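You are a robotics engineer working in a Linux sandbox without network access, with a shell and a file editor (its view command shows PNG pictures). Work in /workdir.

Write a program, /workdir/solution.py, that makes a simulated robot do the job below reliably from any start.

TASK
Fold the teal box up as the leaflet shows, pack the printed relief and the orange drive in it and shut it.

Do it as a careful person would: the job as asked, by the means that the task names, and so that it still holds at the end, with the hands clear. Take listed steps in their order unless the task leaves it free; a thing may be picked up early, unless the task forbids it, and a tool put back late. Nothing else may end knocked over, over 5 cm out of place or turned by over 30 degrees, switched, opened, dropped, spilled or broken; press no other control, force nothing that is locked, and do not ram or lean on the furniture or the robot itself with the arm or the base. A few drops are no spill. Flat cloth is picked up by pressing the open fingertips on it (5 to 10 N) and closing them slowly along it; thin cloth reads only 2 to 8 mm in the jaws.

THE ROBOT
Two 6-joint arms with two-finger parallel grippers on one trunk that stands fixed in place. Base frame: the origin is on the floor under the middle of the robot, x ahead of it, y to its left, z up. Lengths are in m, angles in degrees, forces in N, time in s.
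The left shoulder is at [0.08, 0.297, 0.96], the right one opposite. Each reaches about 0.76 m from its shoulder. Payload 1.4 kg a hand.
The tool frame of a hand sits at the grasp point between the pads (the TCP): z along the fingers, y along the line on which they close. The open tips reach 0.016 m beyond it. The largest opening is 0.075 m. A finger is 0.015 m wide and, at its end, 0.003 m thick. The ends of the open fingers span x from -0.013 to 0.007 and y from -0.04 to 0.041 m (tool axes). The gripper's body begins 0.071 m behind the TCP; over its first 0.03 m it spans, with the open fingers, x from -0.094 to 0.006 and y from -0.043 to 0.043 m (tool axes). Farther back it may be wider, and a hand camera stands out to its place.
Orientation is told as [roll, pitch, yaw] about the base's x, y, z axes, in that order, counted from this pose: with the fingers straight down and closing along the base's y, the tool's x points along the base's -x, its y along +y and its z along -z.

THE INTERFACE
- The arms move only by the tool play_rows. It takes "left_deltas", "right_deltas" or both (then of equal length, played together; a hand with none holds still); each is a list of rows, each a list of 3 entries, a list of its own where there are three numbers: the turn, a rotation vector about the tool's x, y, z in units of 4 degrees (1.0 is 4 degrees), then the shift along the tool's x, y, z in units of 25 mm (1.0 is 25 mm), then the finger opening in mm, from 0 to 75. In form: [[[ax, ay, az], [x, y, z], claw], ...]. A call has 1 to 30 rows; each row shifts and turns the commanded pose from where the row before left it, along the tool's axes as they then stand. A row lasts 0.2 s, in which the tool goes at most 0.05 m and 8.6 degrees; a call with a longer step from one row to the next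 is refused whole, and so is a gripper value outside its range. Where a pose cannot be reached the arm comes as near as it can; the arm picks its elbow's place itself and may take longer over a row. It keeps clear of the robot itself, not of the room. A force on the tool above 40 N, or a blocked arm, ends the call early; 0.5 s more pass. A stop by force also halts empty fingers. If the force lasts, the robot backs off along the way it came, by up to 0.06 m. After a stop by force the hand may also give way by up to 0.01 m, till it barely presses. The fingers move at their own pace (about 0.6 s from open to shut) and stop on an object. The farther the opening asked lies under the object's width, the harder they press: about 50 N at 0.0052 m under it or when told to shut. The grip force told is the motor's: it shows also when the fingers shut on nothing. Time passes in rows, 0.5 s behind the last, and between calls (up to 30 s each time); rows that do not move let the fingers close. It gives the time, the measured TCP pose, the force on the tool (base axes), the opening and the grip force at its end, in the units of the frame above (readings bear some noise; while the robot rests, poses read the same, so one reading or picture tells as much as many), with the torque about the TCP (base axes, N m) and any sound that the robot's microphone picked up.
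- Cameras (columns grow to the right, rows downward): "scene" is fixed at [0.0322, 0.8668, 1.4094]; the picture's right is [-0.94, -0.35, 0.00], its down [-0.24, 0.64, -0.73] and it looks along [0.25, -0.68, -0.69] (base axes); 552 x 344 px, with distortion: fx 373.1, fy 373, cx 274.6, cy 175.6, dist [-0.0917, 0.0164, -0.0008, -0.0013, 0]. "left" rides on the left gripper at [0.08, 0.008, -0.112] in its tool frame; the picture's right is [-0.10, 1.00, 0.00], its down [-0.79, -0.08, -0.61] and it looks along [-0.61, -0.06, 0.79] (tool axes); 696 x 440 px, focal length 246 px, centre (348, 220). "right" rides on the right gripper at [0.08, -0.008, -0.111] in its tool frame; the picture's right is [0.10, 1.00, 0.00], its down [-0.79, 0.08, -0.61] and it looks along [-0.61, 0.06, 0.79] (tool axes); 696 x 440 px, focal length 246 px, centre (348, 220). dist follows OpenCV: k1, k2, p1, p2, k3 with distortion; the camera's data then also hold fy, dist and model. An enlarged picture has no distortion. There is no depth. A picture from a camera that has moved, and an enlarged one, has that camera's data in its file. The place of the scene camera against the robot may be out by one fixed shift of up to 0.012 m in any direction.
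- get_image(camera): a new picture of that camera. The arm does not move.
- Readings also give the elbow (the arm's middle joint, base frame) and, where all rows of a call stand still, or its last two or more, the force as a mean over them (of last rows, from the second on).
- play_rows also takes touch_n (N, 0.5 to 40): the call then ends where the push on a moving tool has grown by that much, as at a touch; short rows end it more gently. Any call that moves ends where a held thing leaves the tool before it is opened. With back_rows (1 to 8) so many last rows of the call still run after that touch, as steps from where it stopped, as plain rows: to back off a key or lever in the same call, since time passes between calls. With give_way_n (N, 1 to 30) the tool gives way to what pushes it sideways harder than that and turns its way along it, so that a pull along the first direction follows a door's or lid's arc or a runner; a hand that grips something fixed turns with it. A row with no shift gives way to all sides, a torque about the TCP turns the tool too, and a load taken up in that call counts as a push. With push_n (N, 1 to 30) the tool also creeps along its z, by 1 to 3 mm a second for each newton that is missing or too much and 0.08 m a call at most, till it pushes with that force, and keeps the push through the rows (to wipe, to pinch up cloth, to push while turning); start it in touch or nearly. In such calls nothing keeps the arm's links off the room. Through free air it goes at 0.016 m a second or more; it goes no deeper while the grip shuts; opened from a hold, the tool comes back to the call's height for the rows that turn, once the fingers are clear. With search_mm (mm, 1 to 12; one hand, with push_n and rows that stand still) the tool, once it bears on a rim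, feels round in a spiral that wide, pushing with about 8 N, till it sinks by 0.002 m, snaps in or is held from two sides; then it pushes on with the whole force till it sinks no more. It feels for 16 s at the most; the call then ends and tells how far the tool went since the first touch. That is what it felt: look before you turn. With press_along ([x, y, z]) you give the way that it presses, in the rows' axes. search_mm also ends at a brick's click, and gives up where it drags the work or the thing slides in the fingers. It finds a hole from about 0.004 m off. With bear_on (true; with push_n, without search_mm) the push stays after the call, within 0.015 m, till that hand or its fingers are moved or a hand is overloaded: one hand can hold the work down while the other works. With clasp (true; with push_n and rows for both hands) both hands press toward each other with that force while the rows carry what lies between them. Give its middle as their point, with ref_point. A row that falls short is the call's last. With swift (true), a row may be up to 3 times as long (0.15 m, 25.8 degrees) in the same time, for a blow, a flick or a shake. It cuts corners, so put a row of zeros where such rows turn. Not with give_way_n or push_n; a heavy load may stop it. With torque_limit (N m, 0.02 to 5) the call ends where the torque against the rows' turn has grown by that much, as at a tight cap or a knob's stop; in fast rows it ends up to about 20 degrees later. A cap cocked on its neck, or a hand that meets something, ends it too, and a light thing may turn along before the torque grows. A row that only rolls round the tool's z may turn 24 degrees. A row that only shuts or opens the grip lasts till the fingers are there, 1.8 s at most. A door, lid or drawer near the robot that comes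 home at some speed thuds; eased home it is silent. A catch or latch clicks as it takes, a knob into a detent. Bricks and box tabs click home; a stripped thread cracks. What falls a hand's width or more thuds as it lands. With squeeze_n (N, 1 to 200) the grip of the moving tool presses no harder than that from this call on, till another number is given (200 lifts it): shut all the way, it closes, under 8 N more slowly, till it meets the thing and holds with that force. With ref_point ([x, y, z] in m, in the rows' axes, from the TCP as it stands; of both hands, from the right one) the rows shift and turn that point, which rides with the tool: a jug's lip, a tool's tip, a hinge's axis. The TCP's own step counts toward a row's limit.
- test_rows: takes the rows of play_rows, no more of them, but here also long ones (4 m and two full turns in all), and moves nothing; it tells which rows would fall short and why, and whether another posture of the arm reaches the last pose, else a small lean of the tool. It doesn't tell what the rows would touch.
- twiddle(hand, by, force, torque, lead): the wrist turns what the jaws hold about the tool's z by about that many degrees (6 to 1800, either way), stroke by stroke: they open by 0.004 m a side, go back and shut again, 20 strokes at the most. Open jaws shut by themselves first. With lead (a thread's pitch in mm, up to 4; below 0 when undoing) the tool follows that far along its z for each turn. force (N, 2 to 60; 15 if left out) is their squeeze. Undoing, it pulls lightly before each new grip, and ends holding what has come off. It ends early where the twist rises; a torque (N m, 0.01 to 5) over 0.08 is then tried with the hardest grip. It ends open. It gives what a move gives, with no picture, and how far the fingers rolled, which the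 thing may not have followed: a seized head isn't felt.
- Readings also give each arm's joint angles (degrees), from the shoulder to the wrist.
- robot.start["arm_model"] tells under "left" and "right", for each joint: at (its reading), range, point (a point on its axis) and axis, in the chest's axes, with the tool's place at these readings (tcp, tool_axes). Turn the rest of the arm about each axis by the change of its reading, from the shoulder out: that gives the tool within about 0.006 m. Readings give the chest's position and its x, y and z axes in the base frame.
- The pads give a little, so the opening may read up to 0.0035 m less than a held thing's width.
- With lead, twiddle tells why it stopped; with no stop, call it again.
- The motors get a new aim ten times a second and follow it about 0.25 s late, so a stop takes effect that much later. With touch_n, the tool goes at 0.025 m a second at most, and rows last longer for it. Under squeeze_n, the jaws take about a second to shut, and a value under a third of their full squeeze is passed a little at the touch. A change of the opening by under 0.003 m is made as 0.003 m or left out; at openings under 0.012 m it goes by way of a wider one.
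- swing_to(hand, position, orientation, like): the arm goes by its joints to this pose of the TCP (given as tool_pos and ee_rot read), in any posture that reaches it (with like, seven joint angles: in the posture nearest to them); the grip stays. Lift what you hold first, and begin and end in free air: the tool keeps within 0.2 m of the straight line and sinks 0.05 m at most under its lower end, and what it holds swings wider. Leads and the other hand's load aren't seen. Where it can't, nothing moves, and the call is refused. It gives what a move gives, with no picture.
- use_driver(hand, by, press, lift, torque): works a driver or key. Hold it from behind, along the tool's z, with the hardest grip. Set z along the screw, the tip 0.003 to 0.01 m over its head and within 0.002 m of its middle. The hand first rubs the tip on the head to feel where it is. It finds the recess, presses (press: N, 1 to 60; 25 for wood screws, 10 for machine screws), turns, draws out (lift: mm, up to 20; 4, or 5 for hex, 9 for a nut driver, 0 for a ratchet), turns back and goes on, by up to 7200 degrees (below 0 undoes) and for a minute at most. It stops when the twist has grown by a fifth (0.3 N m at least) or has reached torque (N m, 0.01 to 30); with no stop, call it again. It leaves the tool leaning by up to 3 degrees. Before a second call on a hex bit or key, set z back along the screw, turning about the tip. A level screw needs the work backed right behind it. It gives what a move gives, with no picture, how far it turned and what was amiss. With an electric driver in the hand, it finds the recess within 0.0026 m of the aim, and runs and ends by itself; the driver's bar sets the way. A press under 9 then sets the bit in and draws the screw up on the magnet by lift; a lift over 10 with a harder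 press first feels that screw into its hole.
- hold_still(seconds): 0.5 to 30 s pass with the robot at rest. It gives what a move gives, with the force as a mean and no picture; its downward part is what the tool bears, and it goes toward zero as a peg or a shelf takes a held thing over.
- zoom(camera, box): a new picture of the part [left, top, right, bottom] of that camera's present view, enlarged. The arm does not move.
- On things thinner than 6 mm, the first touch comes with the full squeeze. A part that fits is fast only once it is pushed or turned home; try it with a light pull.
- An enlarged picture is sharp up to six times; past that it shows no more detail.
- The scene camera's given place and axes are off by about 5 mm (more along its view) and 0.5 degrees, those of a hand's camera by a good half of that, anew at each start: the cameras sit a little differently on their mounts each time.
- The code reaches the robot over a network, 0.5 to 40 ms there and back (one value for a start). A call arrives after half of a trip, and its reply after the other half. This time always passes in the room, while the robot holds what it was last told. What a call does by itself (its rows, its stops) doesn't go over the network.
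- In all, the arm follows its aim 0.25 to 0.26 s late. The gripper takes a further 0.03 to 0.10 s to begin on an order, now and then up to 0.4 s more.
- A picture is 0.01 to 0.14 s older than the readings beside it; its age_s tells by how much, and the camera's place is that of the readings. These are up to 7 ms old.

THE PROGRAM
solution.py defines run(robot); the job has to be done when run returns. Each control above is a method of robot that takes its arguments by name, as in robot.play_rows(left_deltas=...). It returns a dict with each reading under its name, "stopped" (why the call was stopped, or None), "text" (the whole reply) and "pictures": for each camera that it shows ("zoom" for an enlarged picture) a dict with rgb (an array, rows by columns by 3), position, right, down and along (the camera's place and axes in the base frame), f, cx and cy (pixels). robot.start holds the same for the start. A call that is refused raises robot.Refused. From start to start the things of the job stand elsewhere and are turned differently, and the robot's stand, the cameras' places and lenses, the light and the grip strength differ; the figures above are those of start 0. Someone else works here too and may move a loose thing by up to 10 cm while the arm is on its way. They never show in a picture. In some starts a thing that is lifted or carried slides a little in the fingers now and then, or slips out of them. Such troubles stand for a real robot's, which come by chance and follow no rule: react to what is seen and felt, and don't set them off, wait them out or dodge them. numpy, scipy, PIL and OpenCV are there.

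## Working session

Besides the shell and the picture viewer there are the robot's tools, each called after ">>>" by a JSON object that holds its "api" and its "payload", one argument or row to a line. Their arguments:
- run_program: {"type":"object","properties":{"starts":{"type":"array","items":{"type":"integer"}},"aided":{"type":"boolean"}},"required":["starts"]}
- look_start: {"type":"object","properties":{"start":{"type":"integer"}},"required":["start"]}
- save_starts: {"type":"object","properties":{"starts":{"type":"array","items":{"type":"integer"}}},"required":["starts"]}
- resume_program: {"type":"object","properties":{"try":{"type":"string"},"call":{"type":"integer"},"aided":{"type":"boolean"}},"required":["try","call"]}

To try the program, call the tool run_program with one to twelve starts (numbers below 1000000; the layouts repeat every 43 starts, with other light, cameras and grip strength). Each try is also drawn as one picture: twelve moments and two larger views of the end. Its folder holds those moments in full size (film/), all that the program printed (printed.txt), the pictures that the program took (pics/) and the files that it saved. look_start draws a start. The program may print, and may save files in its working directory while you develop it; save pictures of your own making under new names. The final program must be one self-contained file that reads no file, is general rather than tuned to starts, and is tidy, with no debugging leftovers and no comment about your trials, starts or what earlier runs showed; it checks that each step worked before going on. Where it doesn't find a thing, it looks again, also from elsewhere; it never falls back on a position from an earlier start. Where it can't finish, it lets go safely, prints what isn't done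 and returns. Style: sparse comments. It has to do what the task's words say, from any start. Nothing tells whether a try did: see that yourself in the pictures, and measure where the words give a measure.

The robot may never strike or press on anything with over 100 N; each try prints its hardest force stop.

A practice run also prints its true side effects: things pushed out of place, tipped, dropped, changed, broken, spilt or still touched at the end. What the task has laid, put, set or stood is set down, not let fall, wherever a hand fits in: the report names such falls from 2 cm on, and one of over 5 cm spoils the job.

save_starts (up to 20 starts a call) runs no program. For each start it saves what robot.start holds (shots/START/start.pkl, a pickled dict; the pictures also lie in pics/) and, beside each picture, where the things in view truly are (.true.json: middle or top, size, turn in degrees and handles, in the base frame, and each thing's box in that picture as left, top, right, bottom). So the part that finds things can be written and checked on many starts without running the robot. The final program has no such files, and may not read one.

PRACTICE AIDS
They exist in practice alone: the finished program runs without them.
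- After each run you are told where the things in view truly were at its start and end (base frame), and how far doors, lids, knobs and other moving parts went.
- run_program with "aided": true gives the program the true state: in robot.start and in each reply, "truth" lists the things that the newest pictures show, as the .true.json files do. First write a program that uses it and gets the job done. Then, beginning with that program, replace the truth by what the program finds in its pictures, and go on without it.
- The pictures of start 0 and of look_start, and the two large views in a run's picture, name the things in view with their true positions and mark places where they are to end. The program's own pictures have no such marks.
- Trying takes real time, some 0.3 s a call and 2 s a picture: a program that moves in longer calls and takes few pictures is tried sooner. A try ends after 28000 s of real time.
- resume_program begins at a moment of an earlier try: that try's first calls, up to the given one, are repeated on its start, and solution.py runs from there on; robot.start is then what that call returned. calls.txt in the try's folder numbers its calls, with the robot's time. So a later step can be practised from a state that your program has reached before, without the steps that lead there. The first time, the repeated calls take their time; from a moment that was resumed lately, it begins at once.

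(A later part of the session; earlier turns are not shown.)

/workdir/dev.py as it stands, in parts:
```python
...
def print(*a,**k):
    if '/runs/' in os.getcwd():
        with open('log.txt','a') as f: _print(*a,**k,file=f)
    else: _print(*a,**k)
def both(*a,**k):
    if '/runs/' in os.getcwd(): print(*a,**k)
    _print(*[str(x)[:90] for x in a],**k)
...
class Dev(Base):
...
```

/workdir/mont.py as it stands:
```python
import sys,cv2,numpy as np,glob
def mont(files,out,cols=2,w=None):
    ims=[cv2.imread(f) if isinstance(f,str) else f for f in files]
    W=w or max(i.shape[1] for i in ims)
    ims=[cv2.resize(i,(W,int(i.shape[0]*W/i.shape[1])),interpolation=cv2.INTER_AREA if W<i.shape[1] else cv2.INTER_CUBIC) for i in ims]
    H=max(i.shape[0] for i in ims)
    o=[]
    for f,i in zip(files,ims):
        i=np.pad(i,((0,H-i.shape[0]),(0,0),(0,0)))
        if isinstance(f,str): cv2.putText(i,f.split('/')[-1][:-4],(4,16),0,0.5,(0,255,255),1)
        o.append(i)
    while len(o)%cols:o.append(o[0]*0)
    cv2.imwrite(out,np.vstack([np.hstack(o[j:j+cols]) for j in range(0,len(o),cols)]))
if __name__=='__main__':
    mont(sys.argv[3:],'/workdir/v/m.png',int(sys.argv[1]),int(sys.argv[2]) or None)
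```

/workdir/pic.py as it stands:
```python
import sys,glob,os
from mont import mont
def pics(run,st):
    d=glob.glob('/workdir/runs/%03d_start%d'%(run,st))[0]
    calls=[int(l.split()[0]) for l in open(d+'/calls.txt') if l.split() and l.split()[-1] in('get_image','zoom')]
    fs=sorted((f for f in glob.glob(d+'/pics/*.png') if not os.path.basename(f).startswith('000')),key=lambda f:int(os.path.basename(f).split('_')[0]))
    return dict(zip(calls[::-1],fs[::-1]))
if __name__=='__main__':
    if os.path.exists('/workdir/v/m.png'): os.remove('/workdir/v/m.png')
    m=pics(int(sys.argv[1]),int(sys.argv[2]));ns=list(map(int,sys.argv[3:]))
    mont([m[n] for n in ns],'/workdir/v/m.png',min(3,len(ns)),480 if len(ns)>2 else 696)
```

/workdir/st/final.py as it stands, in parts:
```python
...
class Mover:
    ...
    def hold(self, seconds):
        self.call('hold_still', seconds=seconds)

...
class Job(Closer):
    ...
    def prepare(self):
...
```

View /workdir/runs/127_start784/film.png

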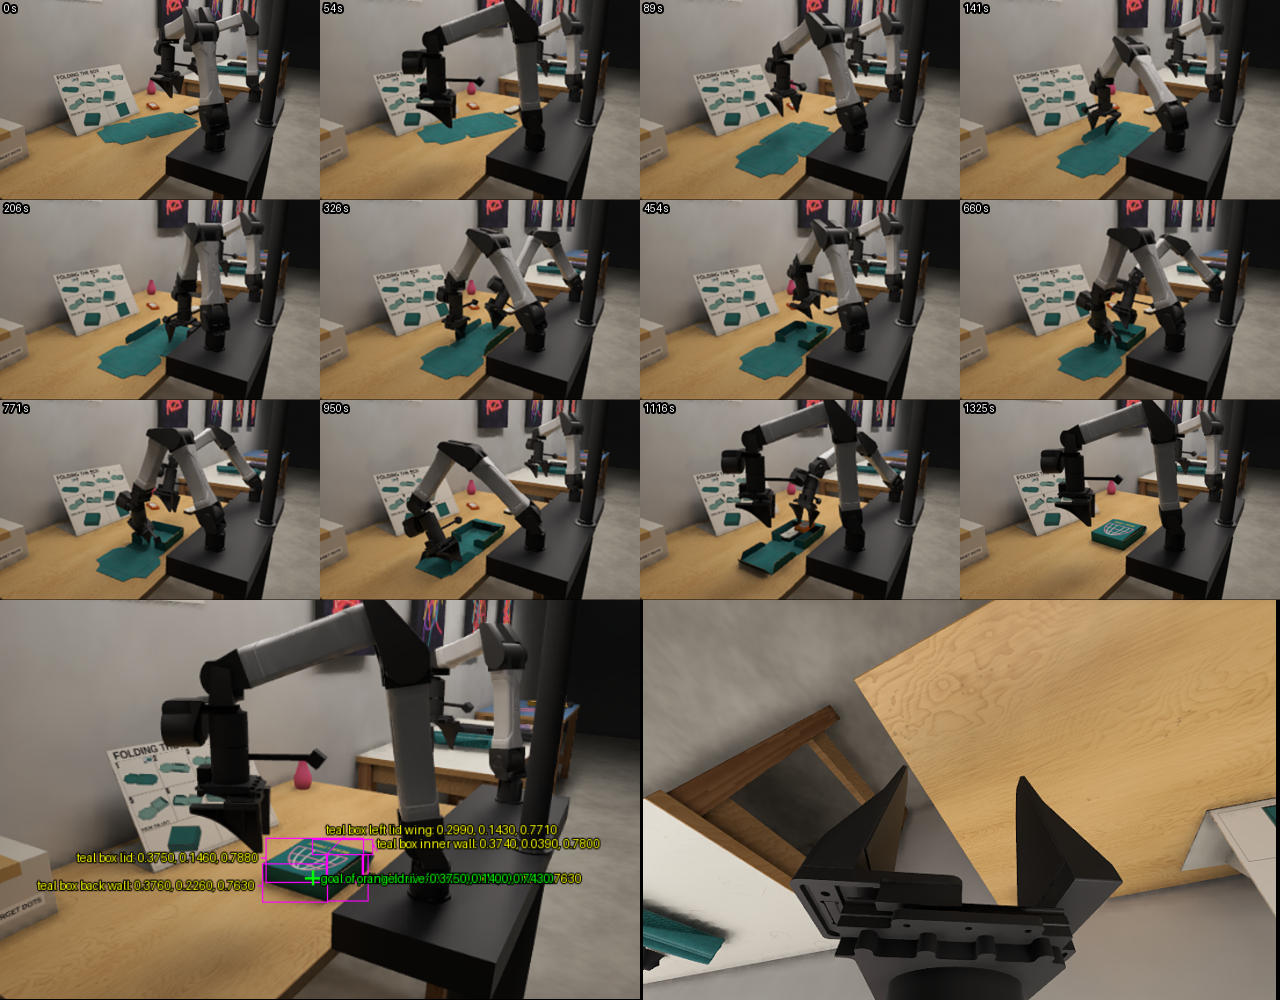

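```bash
cd /workdir; awk '$4=="get_image" && $2>640 {printf "%s@%d ", $1,$2}' runs/127_start784/calls.txt; echo; awk '$2>690 && $2<800 {printf "%s:%d%s ", $1,$2,substr($4,1,1)}' runs/127_start784/calls.txt; echo; cat src/i_lid.py
```

```text
484@732 486@733 488@734 497@748 507@761 514@772 521@785 532@800 543@816 553@838 562@859 566@863 576@876 590@895 606@916 610@923 620@938 632@963 643@986 647@992 658@1006 669@1022 680@1038 684@1043 686@1044 692@1051 696@1056 715@1088 717@1089 723@1098 727@1102 746@1134 748@1135 754@1144 762@1153 770@1169 777@1183 779@1184 781@1186 790@1203 794@1206 805@1226 807@1227 809@1229 818@1246 822@1249 833@1269 841@1279 859@1317 
448:690p 449:691p 450:692p 451:693p 452:695p 453:696p 454:697p 455:698p 456:699p 457:700p 458:702p 459:703p 460:704p 461:705p 462:707p 463:708p 464:709p 465:710p 466:711p 467:713p 468:714p 469:715p 470:716p 471:717p 472:718p 473:719p 474:720p 475:721p 476:722p 477:722p 478:723p 479:725p 480:727p 481:729p 482:731p 483:732h 484:732g 485:733h 486:733g 487:734h 488:734g 489:738p 490:739p 491:740p 492:740p 493:743p 494:744p 495:747p 496:748h 497:748g 498:750p 499:751p 500:752p 501:753p 502:754p 503:756p 504:758p 505:760p 506:761h 507:761g 508:763p 509:765p 510:767p 511:769p 512:771p 513:772h 514:772g 515:774p 516:775p 517:779p 518:780p 519:784p 520:785h 521:785g 522:786p 523:787p 524:788p 525:790p 526:791p 527:794p 528:796p 529:798p 530:799p 
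from h_front import *


def on_lid(back, lid, r, off=1.5):
    """A point of the lid, r from its hinge and `off` outside its middle, across the back crease."""
    return [0, 1.5] + 43 * ray(back) + r * ray(back + lid) + off * ray(back + lid - 90)


def ahead(p):
    """The same point across the front crease."""
    return np.array([-p[0] - 173.3, p[1]])


class Closer(Builder):
    """Swings the lid over and tucks its flap in."""

    def lid_needs(self):
        back, front = Crease(self, self.left, [42, 86.7], [0, 1], 1, 12), Crease(self, self.right, [-18, -86.6], [0, -1], -1, 20)
        return (self.need(self.left, [back.tips(215, 30, -36, 0), back.tips(-116, 107, -36, 0)]),
                self.need(self.right, [front.tips(-46, 110, 2, 65), front.tips(-20, 46, 0, 25, (0, -10))]))

    def steady(self):
        """Holds the box by its front wall, leaning out of the flap's way."""
        c = Crease(self, self.right, [-18, -86.6], [0, -1], -1, 10)
        self.lift(c.arm, 100)
        self.travel(c.arm, c.tips(60, 110, -35, 52))
        self.look(c.arm)
        self.go(c.arm, c.tips(-5, 70, -35, 0), c.tips(-5, 54, -35, 0))
        self.settle(c.arm)
        self.go(c.arm, *[c.tips(-5, 43, -35, 0, (0, -force)) for force in (0, 0, 2, 5, 10)], pace=4)
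        self.note(c, 'steady')

    def behind_lid(self, u):
        """The back crease, with the hand leaning as far as it must to reach behind the open lid."""
        options = [Crease(self, self.left, [u, 86.7], [0, 1], 1, lean) for lean in (0, 6, 12, 18)]
        return next((c for c in options if c.arm.margin(c.tips(235, 150, -15, 0), c.tips(245, 70, -28, 0)) > 0), options[-1])

    def raise_lid(self):
        """Lifts the lid by its flap until it stays off the table."""
        c, flap = self.behind_lid(0), self.angle('flap')

        def grip(t, r, gap, shut=None):
            roll = t + flap - 90
            return c.tips(*(on_lid(0.85 * t, 0.15 * t, 162.8, 0) + r * ray(t + flap) - gap / 2 * ray(roll)), roll, gap, shut=shut)

        self.travel(c.arm, grip(0, 85, 26))
        self.go(c.arm, grip(0, 42, 26))
        self.settle(c.arm)
        self.go(c.arm, grip(0, 16, 26), pace=12)
        self.go(c.arm, *[grip(0, 16, 3, 0)] * 4, squeeze_n=12)
        self.note(c, 'grip')
        self.go(c.arm, *[grip(t, 16, 3, 0) for t in (5, 10, 20, 30, 40, 50, 58, 65, 50, 40, 28)], pace=19)
        self.go(c.arm, *[grip(28, 16, 30)] * 3, grip(28, 55, 30), c.tips(190, 170, -10, 30))

    def swing_lid(self):
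        """Pushes the lid over from behind, until the wings are between the sides."""
        c = self.behind_lid(42)
        lean = c.lean

        def behind(back, lid):
            c.lean = lean * np.clip((126 - back - lid) / 80, 0, 1)
            return c.tips(*(on_lid(back, lid, 164, 4) - 30 * ray(max(back + lid, 59))), -36, 0)

        self.go(c.arm, c.tips(235, 150, -15, 0), c.tips(245, 70, -28, 0), c.tips(215, 30, -36, 0), behind(13, 0))
        rise = (22, 2), (30, 4), (42, 7), (54, 9), (66, 11), (78, 12), (90, 14), (91, 25), (91, 35)
        self.go(c.arm, *[behind(*k) for k in rise], pace=15)
        self.note(c, 'upright')
        self.go(c.arm, *[behind(91, lid) for lid in (45, 55, 63)], pace=15)
        self.note(c, 'swung')
        self.angles.update({'back': 91, 'lid': 63})

    def tuck(self):
        """The right hand takes the lid over and bends the flap in; the left one backs the box."""
        c, stop = Crease(self, self.right, [-18, -86.6], [0, -1], -1, 20), Crease(self, self.left, [-18, 86.7], [0, 1], 1)
        arm = c.arm

        def on(lid, up, roll, gap, force=0):
            return c.tips(*ahead(on_lid(90.5, lid, 141, 1.5 + up)), roll, gap, (0, -force))

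        def astride(slope, flap, force=0, down=0):
            knee = on_lid(90.5, slope - 90.5, 162.8, 0)
            inner = ahead(knee - 22 * ray(slope) + 5.5 * ray(slope - 90))
            span = ahead(knee + 22 * ray(slope + flap) + 2.5 * ray(slope + flap - 90)) - inner
            return c.tips(*inner, atan2(span[1], span[0]), norm(span), -force * ray(180 - slope) - [0, down])

        lid = min(self.angle('back', 'lid') - 91, 66)
        self.go(arm, on(lid, 16, -18, 65))
        self.look(arm, ('lid', 45, 80), span=20)
        self.go(arm, on(lid, 16, -18, 65), on(68, 0, -18, 65), pace=10)
        self.note(c, 'take')
        self.go(stop.arm, raised(stop.arm.goal, 15), stop.tips(45, 100, -30, 0),
                stop.tips(35, 30, -12, 0), stop.tips(25, 6, -12, 0))
        self.settle(stop.arm)
        self.go(stop.arm, stop.tips(6, 5, -12, 0), stop.tips(6, -3, -12, 0),
                *[stop.tips(6, -2, -12, 0, (0, -k)) for k in (3, 8, 15)], pace=5)
        self.note(stop, 'stop')
        self.go(arm, on(68, 2, 2, 65))
        with suppress(Trouble):
            self.look(arm, ('lid', 60, 82))
        rest = bent = min(self.angle('flap'), 70)
        slope = 167 if self.angle('back', 'lid') > 165 else 160
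        self.go(arm, on(68, 2, 2, 65), astride(slope - 1, rest - 12))
        for flap, force in ((102, 4), (108, 5.5), (114, 7), (120, 8.5)):
            bends = np.linspace(bent, flap, int((flap - bent) / 7) + 2)
            self.go(arm, *[astride(slope, a, force * (a - rest) / (flap - rest)) for a in bends],
                    *[astride(k, flap, force) for k in np.linspace(slope, 171, 5)], astride(171, flap, force, 1.5), squeeze_n=30)
            self.note(c, 'tuck')
            for down in (3.5, 5.5):
                if arm.miss()[2] >= 4:
                    self.go(arm, *[astride(171, flap, force, down)] * 2)
                    self.note(c, 'down')
            if arm.miss()[2] >= 6:
                slope, bent = 160, flap
                self.go(arm, astride(166, flap, force), astride(160, flap, force))
                continue
            self.go(arm, on(81, 4, -30, 40), on(82, 3, -15, 36), on(90, 2, 0, 30, 2), *[on(90, 0, 0, 30, 8)] * 3, pace=6)
            self.note(c, 'pressed')
            if arm.miss()[2] < 18:
                self.hold(8)
                break
            # The flap has sprung back onto the front wall.
            slope, bent = 167, rest
            self.go(arm, on(78, 4, 0, 40), on(76, 2, 0, 65), astride(slope, rest - 12))
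        else:
            self.go(arm, astride(slope - 1, rest - 12), on(68, 2, 2, 65))
            self.angles['flap'] = 70
        self.go(stop.arm, *[stop.tips(s, z, -12, 0) for s, z in ((8, 0), (16, 5), (50, 60), (90, 130))])
        self.go(arm, arm.goal, raised(arm.goal, 30), on(55, 25, -10, 65), pace=10)

    def shut(self):
        left, right = self.arms
        self.angles.setdefault('back', 0)
        if self.setbacks:
            self.travel(right, Crease(self, right, [-18, -86.6], [0, -1], -1, 10).tips(70, 120, -35, 52))
            shapes = combinations(back=range(0, 91, 10), lid=range(0, 97, 8))
            self.look(right, [k for k in shapes if k['lid'] < k['back'] + 25], span=40)
        if self.angle('back', 'lid') < 70:
            self.stage(*self.lid_needs())
        for _ in range(5):
            slope = self.angle('back', 'lid')
            if slope > 174:
                return
            if slope < 125:
                self.steady()
                if slope < 5:
                    self.lift(left, 100)
                    self.travel(left, self.crease('flap')[0].tips(-45, 75, 0, 75))
                    self.look(left, ('flap', 30, 100))
                    self.raise_lid()
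                    self.look(left, combinations(back=range(0, 45, 3), lid=(0, 6)))
                    if self.angle('back', 'lid') < 5:
                        self.lift(right, 100)
                        continue
                self.swing_lid()
                out = -self.box[:3, 1]
                self.go(right, right.goal, *[pose(k * out + h * Z) @ right.goal for k, h in ((10, 8), (50, 30), (60, 90))])
            self.tuck()
            self.hold(3)
            flap = [self.angle('flap')]
            self.look(right, combinations(back=[87], lid=(93, 88, 81), flap=[87])
                      + combinations(back=(78, 84, 89), lid=range(45, 79, 3), flap=flap)
                      + combinations(back=range(35, 75, 7), lid=range(35, 70, 7), flap=flap))
        raise Trouble('the lid does not stay shut')
```

```bash
cd /workdir; awk '$4=="get_image" && $2>600 && $2<735 {printf "%s@%d ", $1,$2}' runs/127_start784/calls.txt; python3 pic.py 127 784 484 497 507 514 521 684 748 777 859
```

```text
380@609 386@619 388@620 390@621 484@732 486@733 488@734 
```

View /workdir/v/m.png

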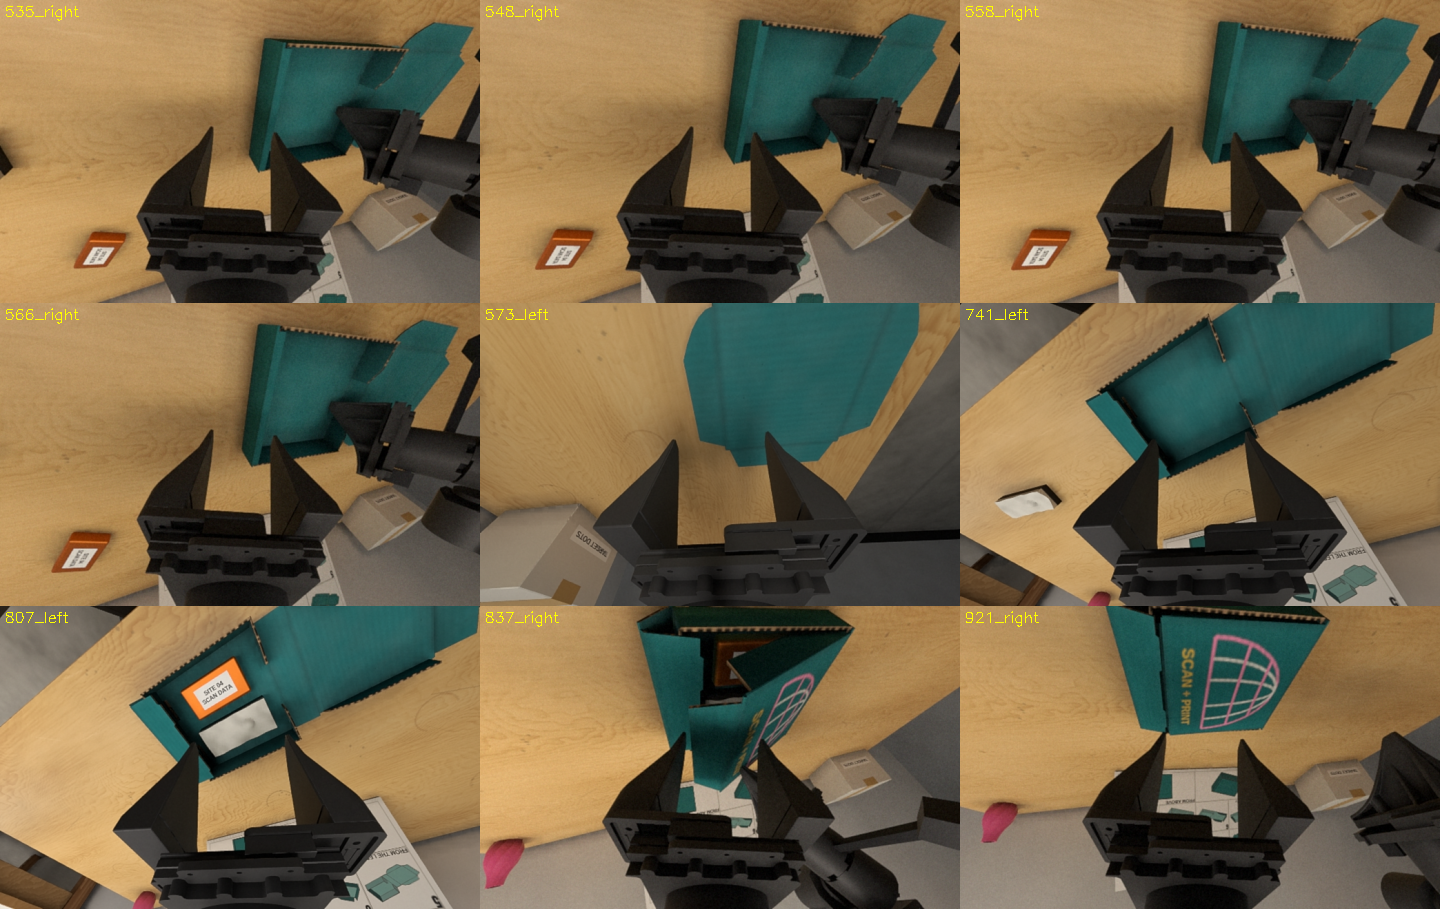

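```bash
cd /workdir; python3 - <<'E'
import cv2,numpy as np
from pic import pics
m=pics(127,784);ks=sorted(m);print([k for k in ks if 330<k<490])
ims=[cv2.imread(m[k]) for k in (380,386,484,514)]
ims=[cv2.resize(ims[0][0:330,100:620],(696,440)),cv2.resize(ims[1][0:300,220:696],(696,440)),cv2.resize(ims[2][20:270,300:696],(696,440),interpolation=cv2.INTER_CUBIC),cv2.resize(ims[3][0:250,300:696],(696,440),interpolation=cv2.INTER_CUBIC)]
cv2.imwrite('v/m.png',(255*(np.vstack([np.hstack(ims[:2]),np.hstack(ims[2:])])/255)**.6).astype('u1'))
E
awk '$2>620 && $2<692 {printf "%s:%.1f ", $1,$2}' runs/127_start784/calls.txt; echo; for d in runs/12[026]_*; do echo -n "$(basename $d): "; sed -n '/>> roll_over/,/>> crease_lid/p' $d/log.txt | awk '/>> roll_over/{printf "R "} / (low|clamp|lift|again|eased) /{for(i=1;i<=NF;i++) if($i=="gap") printf "%s%.0f ", substr($2,1,1), $(i+1)} /SOUND/{printf "[%d] ", gsub(/click/,"")} />> seat/{printf "S "} /Trouble/{printf "T "}'; echo; done
```

```text
[335, 346, 356, 368, 380, 386, 388, 390, 484, 486, 488]
387:620.1 388:620.2 389:621.5 390:621.5 391:623.5 392:626.5 393:627.8 394:628.5 395:629.2 396:629.9 397:631.2 398:632.7 399:633.4 400:634.1 401:635.6 402:636.7 403:638.1 404:639.2 405:640.6 406:641.7 407:643.1 408:644.2 409:645.7 410:646.8 411:648.2 412:649.3 413:650.7 414:652.5 415:653.6 416:654.5 417:656.2 418:657.3 419:658.5 420:659.8 421:660.9 422:661.8 423:663.1 424:664.4 425:665.5 426:666.4 427:667.1 428:668.1 429:668.8 430:669.5 431:670.4 432:671.1 433:671.9 434:672.6 435:673.5 436:674.8 437:675.9 438:677.5 439:678.6 440:680.2 441:681.3 442:682.9 443:684.0 444:685.5 445:686.7 446:687.8 447:688.7 448:690.2 449:691.4 
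120_start1: R l31 c9 e9 [2] 
120_start10: R l30 c9 e9 [2] 
120_start11: R l31 c8 e9 [2] 
120_start16: R l31 c9 e9 [2] 
120_start17: R l31 c9 e9 [2] 
120_start21: R T R l32 c9 e9 R l30 c9 e9 S [2] 
120_start25: R T R l32 c8 e9 [2] 
120_start3: R l30 c8 e9 [2] 
120_start4: R l31 c8 e9 [2] 
120_start5: R l30 c8 e9 [2] 
120_start7: R l31 c9 e9 [2] 
120_start8: R l30 c8 e9 [2] 
122_start26: R l31 c9 e9 [2] 
122_start27: R l30 c8 e9 [2] 
122_start28: R l32 c9 e9 [2] 
122_start29: R l31 c8 e9 [2] 
122_start30: R l32 c8 e9 [2] 
122_start31: R l31 c9 e9 [2] 
122_start50: R l32 c9 e9 [2] 
122_start59: R l32 c9 e9 [2] 
122_start61: R l31 c8 e9 [2] 
122_start63: R l31 c8 e9 [2] 
122_start64: R l30 c9 e9 [2] 
122_start67: R l31 c9 e9 [2] 
126_start107: R l31 c9 e9 [2] 
126_start111: R l31 c8 e9 [2] 
126_start118: R l31 c8 e9 [2] 
126_start121: R l32 c9 e9 [2] 
126_start122: R l32 c9 e9 [2] 
126_start123: R l32 c8 e9 [2] 
126_start124: R l31 [2] c9 
126_start125: R l32 c9 e9 [2] 
126_start127: R l31 c8 e9 [2] 
126_start128: R l31 c8 e9 [2] 
126_start89: R l32 c8 e9 [2] 
126_start93: R l30 c8 e9 [2] 
```

View /workdir/v/m.png

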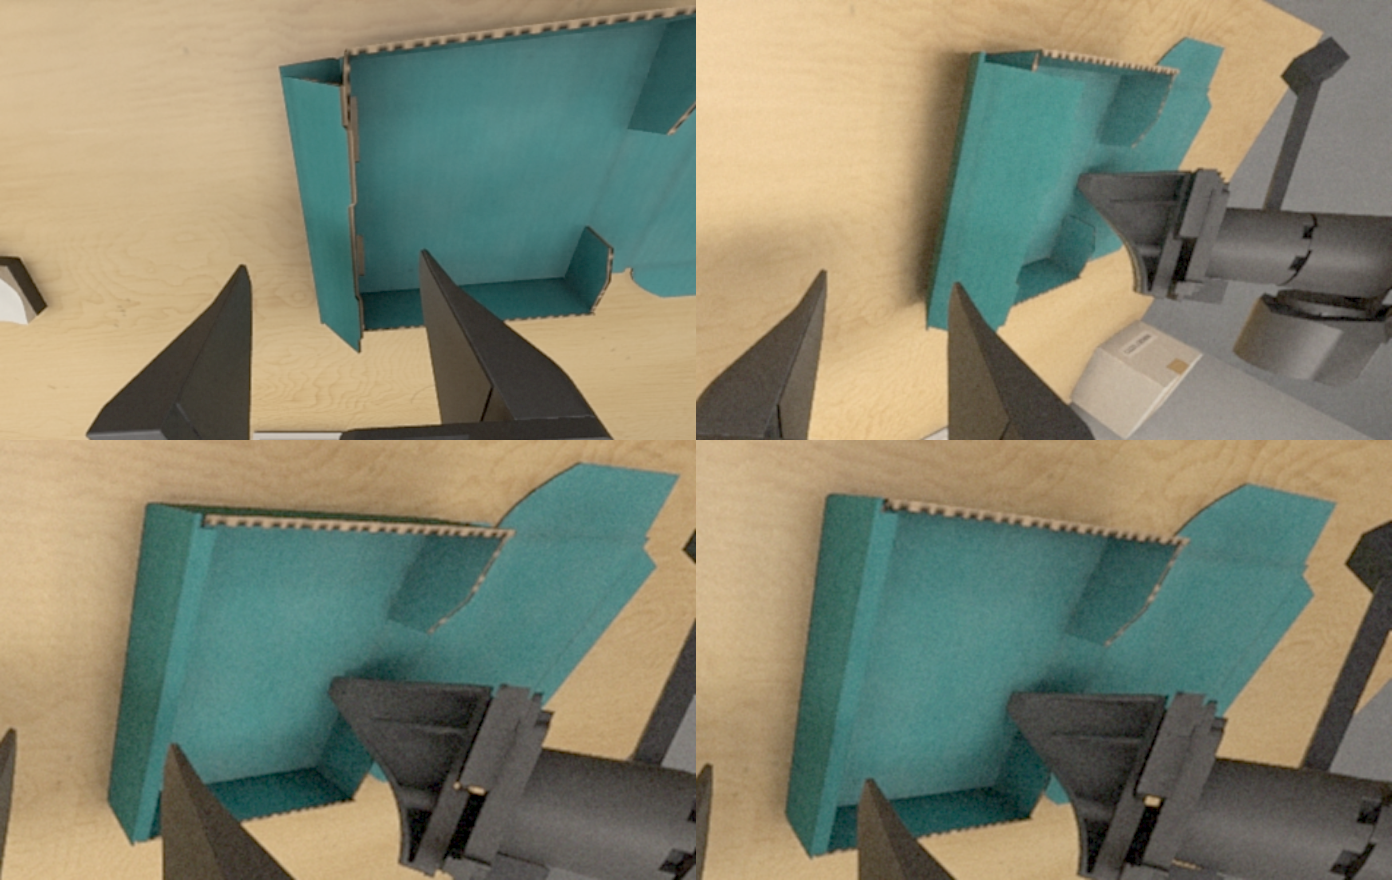

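```bash
cd /workdir; cat > solution.py <<'E'
import sys; sys.path.insert(0,'/workdir')
from dev import *
def run(robot):
    j=Dev(robot);j.prepare();j.hold(0.5);both('calls',j.n)
E
```

```text
(no output)
```

>>> {"api": "run_program", "payload": {
  "starts": [784],
  "aided": true
}}

```text
start 784: the program ran to its end; ended at 48 s after 40 calls; force stops 0; side effects: none; picture: runs/128_start784/film.png
truly, at the start (base frame, m): teal box middle [0.447, -0.016, 0.741], turned -27.0 degrees; printed relief middle [0.389, -0.267, 0.752], turned 79.0 degrees; teal box inside top [0.448, -0.014, 0.743], turned -27.0 degrees; orange drive middle [0.628, -0.201, 0.749], turned -34.0 degrees; teal box left side middle [0.355, 0.03, 0.741], turned to 0.0 degrees (shut 90.0, open 0.0); teal box left back ear middle [0.404, 0.126, 0.741], turned to 0.0 degrees (shut 90.0, open 0.0); teal box inner wall middle [0.376, -0.157, 0.741], turned to 0.0 degrees (shut 90.0, open 0.0); teal box wall top middle [0.387, -0.135, 0.741], turned to -0.0 degrees (shut 90.0, open 0.0); teal box left front ear middle [0.306, -0.068, 0.741], turned to -0.0 degrees (shut 90.0, open 0.0); teal box front wall middle [0.398, -0.113, 0.741], turned to -0.0 degrees (shut 90.0, open 0.0); teal box back wall middle [0.496, 0.081, 0.741], turned to -0.0 degrees (shut 90.0, open 0.0); teal box left lid wing middle [0.46, 0.217, 0.741], turned to 0.0 degrees (shut 90.0, open 0.0); teal box right front ear middle [0.489, -0.161, 0.741], turned to -0.0 degrees (shut 90.0, open 0.0); teal box lid middle [0.542, 0.173, 0.741], turned to 0.0 degrees (shut 90.0, open 0.0); teal box right side middle [0.539, -0.062, 0.741], turned to 0.0 degrees (shut 90.0, open 0.0); teal box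 right back ear middle [0.587, 0.034, 0.741], turned to 0.0 degrees (shut 90.0, open 0.0)
truly, at the end (base frame, m): teal box middle [0.447, -0.016, 0.741], turned -27.0 degrees; printed relief middle [0.389, -0.267, 0.752], turned 79.0 degrees; teal box inside top [0.448, -0.014, 0.743], turned -27.0 degrees; orange drive middle [0.628, -0.201, 0.749], turned -34.0 degrees; teal box wall top middle [0.387, -0.135, 0.741], turned to -0.0 degrees (shut 90.0, open 0.0); teal box front wall middle [0.398, -0.113, 0.741], turned to -0.0 degrees (shut 90.0, open 0.0); teal box inner wall middle [0.376, -0.157, 0.741], turned to 0.0 degrees (shut 90.0, open 0.0); teal box right front ear middle [0.489, -0.161, 0.741], turned to -0.0 degrees (shut 90.0, open 0.0); teal box left front ear middle [0.306, -0.068, 0.741], turned to -0.0 degrees (shut 90.0, open 0.0); teal box right side middle [0.539, -0.062, 0.741], turned to 0.0 degrees (shut 90.0, open 0.0); teal box left side middle [0.355, 0.03, 0.741], turned to 0.0 degrees (shut 90.0, open 0.0); teal box back wall middle [0.496, 0.081, 0.741], turned to -0.0 degrees (shut 90.0, open 0.0); teal box right back ear middle [0.587, 0.034, 0.741], turned to 0.0 degrees (shut 90.0, open 0.0); teal box left back ear middle [0.404, 0.126, 0.741], turned to 0.0 degrees (shut 90.0, open 0.0); teal box left lid wing middle [0.46, 0.217, 0.741], turned to 0.0 degrees (shut 90.0, open 0.0); teal box lid middle [0.542, 0.173, 0.741], turned to 0.0 degrees (shut 90.0, open 0.0)
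truly, parts that move: teal box left side turns from 90 (shut) to 0 (open) degrees: 0 at the start, 0 to 0 on the way, 0 at the end; teal box left back ear turns from 90 (shut) to 0 (open) degrees: 0 at the start, 0 to 0 on the way, 0 at the end; teal box inner wall turns from 90 (shut) to 0 (open) degrees: 0 at the start, 0 to 0 on the way, 0 at the end; teal box wall top turns from 90 (shut) to 0 (open) degrees: -0 at the start, -0 to -0 on the way, -0 at the end; teal box left front ear turns from 90 (shut) to 0 (open) degrees: -0 at the start, -0 to -0 on the way, -0 at the end; teal box front wall turns from 90 (shut) to 0 (open) degrees: -0 at the start, -0 to -0 on the way, -0 at the end; teal box back wall turns from 90 (shut) to 0 (open) degrees: -0 at the start, -0 to -0 on the way, -0 at the end; teal box left lid wing turns from 90 (shut) to 0 (open) degrees: 0 at the start, 0 to 0 on the way, 0 at the end
calls 40
```

```bash
cd /workdir && cp st/final.py solution.py && cat src/h_front.py
```

```text
from g_fold import *


def on_front(front, top, inner, r, off=0):
    """A point of the inner wall, r from its hinge, across the front crease."""
    slope = front + top + inner
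    return [0, 1.5] + 42.9 * ray(front) + 6.8 * ray(front + top) + r * ray(slope) + off * ray(slope - 90)


class Builder(Folder):
    """Raises the front wall and rolls the inner wall over the ears."""

    def front_need(self, lean=12):
        c = Crease(self, self.right, [0, -86.6], [0, -1], -1, lean)
        way = [c.tips(-45, 72, -45, 70), c.tips(-7, 10, 0, 10, (0, -20)), c.tips(-7, 80, 0, 0), c.tips(30, 130, -45, 70)]
        return self.need(c.arm, way, corners((-15, 15), (-190,), (0,)))

    def chains(self, least):
        """The shapes that the front wall may have taken, the locked one last."""
        open_ones = combinations(front=range(least, 80, 6), top=(40, 55, 70, 85), inner=(5, 25, 45))
        return open_ones + combinations(front=(90,), top=(83,), inner=(96,))

    def raise_front(self):
        """Bends the front wall, with the creased inner wall standing on it, until it stays half up."""
        c, late = Crease(self, self.left, [-12, -86.6], [0, -1], -1), 0
        for _ in range(9):
            front, top = self.angle('front'), self.angle('top')
            if front > min(45 + 2 * self.setbacks, 50) - 1.5 * late:
                return
            # The outer finger has to come down clear of the leaning inner wall.
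            length = 42.9 + 6.8 * cos(top)
            d = np.clip(69 - max(length * cos(front), on_front(front, top, self.angle('inner'), 43, 3)[0]), 5, 36)
            self.go(c.arm, c.tips(-d, 90, 0, 75))
            self.pinch(c, d, length, front, 96, 6, 28 if front < 27 else min(21 + 2 * late, 28))
            late += front > 35
            self.go(c.arm, raised(c.arm.goal, 80), c.tips(-30, 100, 0, 75))
            self.look(c.arm, combinations(front=range(0, 66, 3), top=(top - 8, top, top + 8)))
        raise Trouble('the front wall does not stay up')

    def anchor(self, c):
        """The outer fingertip lies against the upright wall, which tells where the box is."""
        self.box, c.lead = self.box @ pose((c.where()[1, 0] - 1.5) * c.way), np.zeros(2)

    def work_to(self, c, s, z, *how, within=1.5):
        """Takes the outer tip to a place on the wall, leading the command until it arrives."""
        for _ in range(4):
            self.go(c.arm, c.tips(*([s, z] + c.lead), *how, outer=True), pace=5)
            miss = c.where()[1] - [s, z]
            if abs(miss[0]) < within and miss[1] < 5:
                break
            c.lead = np.clip(c.lead - [1.2, 0.8] * miss, [-12, -9], [12, 0])

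    def roll_over(self, c, r=31):
        """The outer finger stands the wall up, the inner one brings the inner wall down over the ears."""
        arm, front, curl = c.arm, self.angle('front'), self.angle('top', 'inner')

        def foot(front, height):
            return [0, 1.5] + height * ray(front) + 1.5 * ray(front - 90)

        def astride(front, height, slope):
            bend = min(slope - front, 90)
            span = foot(front, height) - on_front(front, bend, slope - front - bend, r, 1.5)
            return *foot(front, height), min(atan2(span[1], span[0]), 0), norm(span)

        self.clicks, start = 0, foot(front, 26) + [5, -5]
        roll, gap = (-45, 70) if curl > 90 else (-55, 75)
        self.go(arm, *[c.tips(*(start + back * ray(90 + roll)), roll, gap, outer=True) for back in (85, 14)])
        self.settle(arm, 2.5)
        self.go(arm, c.tips(*start, roll, gap, outer=True),
                *[c.tips(*foot(a, 26), roll, gap, (a - front) / 7 * ray(a + 90), outer=True) for a in np.linspace(front, 80, 4)],
                *[c.tips(-4, 26, roll, gap, (-6.5, 0), outer=True)] * 3, pace=6, squeeze_n=35)
        self.note(c, 'up')
        if c.where()[1, 1] > 38 or abs(c.where()[1, 0]) > 14:
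            raise Trouble('the front wall does not stand up')
        self.anchor(c)
        for height, slope, force in ((26, min(78 + curl, 175), (-6, 0)), (24, 170, (-3, -3)), (20, 185, (-1, -6)),
                                     (16, 200, (-1, -7)), (13, 215, (-1, -7)), (8, 228, (-1, -6))):
            if slope >= min(78 + curl, 175):
                self.work_to(c, *astride(87, height, slope), force)
                self.note(c, slope)

    def clamp(self, c):
        """Closes the jaws low down on both walls. Rolling the hand lifts the tabs over the floor toward their slots."""
        arm = c.arm

        def low(roll, gap, shut=None, press=2):
            return c.tips(1.5 + c.lead[0], 3.5, roll, gap, (0, -press), outer=True, shut=shut)

        self.work_to(c, 1.5, 3, 0, 31, (0, -5), within=2.5)
        self.note(c, 'low')
        if arm.opening > 39 or c.where()[1, 1] > 16:
            raise Trouble('the inner wall does not come down')
        self.go(arm, *[low(0, gap, gap - 2) for gap in (27, 23, 19, 15, 12, 10)], *[low(0, 10, 0)] * 3, squeeze_n=55)
        self.note(c, 'clamp')
        for _ in range(4):
            if arm.opening > 11.5:
                self.go(arm, *[low(roll, arm.opening, 0) for roll in (-4, -8, -12, -12)])
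                self.note(c, 'lift')
            if arm.opening > 11.5:
                gap = arm.opening + 3.5
                self.go(arm, *[low(roll, gap, None, 5) for roll in (-12, -12, -6, 0, 1, 1)], *[low(0, gap - 5, 0)] * 5)
                self.note(c, 'again')
        self.anchor(c)
        if self.clicks < 2:
            self.go(arm, *[low(0, 10, 0, press) for press in (2, 2, 6, 10, 14, 14, 14)], squeeze_n=14)
            self.note(c, 'eased')
        self.go(arm, c.tips(-8, 4, 0, arm.opening), *[c.tips(-18, 6, 0, 30)] * 3, c.tips(-18, 70, 0, 30))

    def seat(self, arm, u):
        """Presses on the wall's top, so that the tabs click into their slots."""
        self.pin(arm, u, -82, 20, 8, height=45)
        self.note(None, 'seat %s' % apply(inv(self.box), arm.tip()[:3, 3]))
        self.lift(arm, 85)

    def fold_front(self):
        arm = self.right
        self.lift(arm, 120)
        self.park(arm)
        if 'front' in self.angles:
            self.travel(self.left, Crease(self, self.left, [-12, -86.6], [0, -1], -1).tips(-30, 110, 0, 75))
            self.look(self.left, self.chains(0))
        if self.angles.setdefault('front', 0) < 10:
            self.angles['top'] = self.angle('top') + self.angles.pop('inner', 0)
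            self.raise_flap('top', 79, 76, 145, 3)
        self.raise_front()
        self.stage(self.front_need())
        lean = next((k for k in (0, 6, 12) if arm.margin(*[moved(self.box, p) for p in self.front_need(k)[1]]) > 10), 18)
        c, seats = Crease(self, arm, [0, -86.6], [0, -1], -1, lean), [-40, 40, 0]
        self.pin(self.left, 0, 70, 19, 18, 24, 3)
        self.travel(arm, c.tips(85, 95, -35, 52))
        self.look(arm)
        for _ in range(7):
            if self.angle('front') < 80:
                self.roll_over(c)
                self.clamp(c)
                self.angles.update({'front ear+': 90, 'front ear-': 90, 'side+': 88, 'side-': 88})
            else:
                self.seat(arm, seats.pop())
            self.go(arm, c.tips(20, 100, -20, 52))
            self.look(arm, self.chains(36))
            if self.angle('front') > 80:
                self.angles.update(front=89.5, top=83, inner=96)
                if self.clicks >= 2 or not seats:
                    self.lift(self.left, 100)
                    return
        raise Trouble('the front wall does not lock')
```

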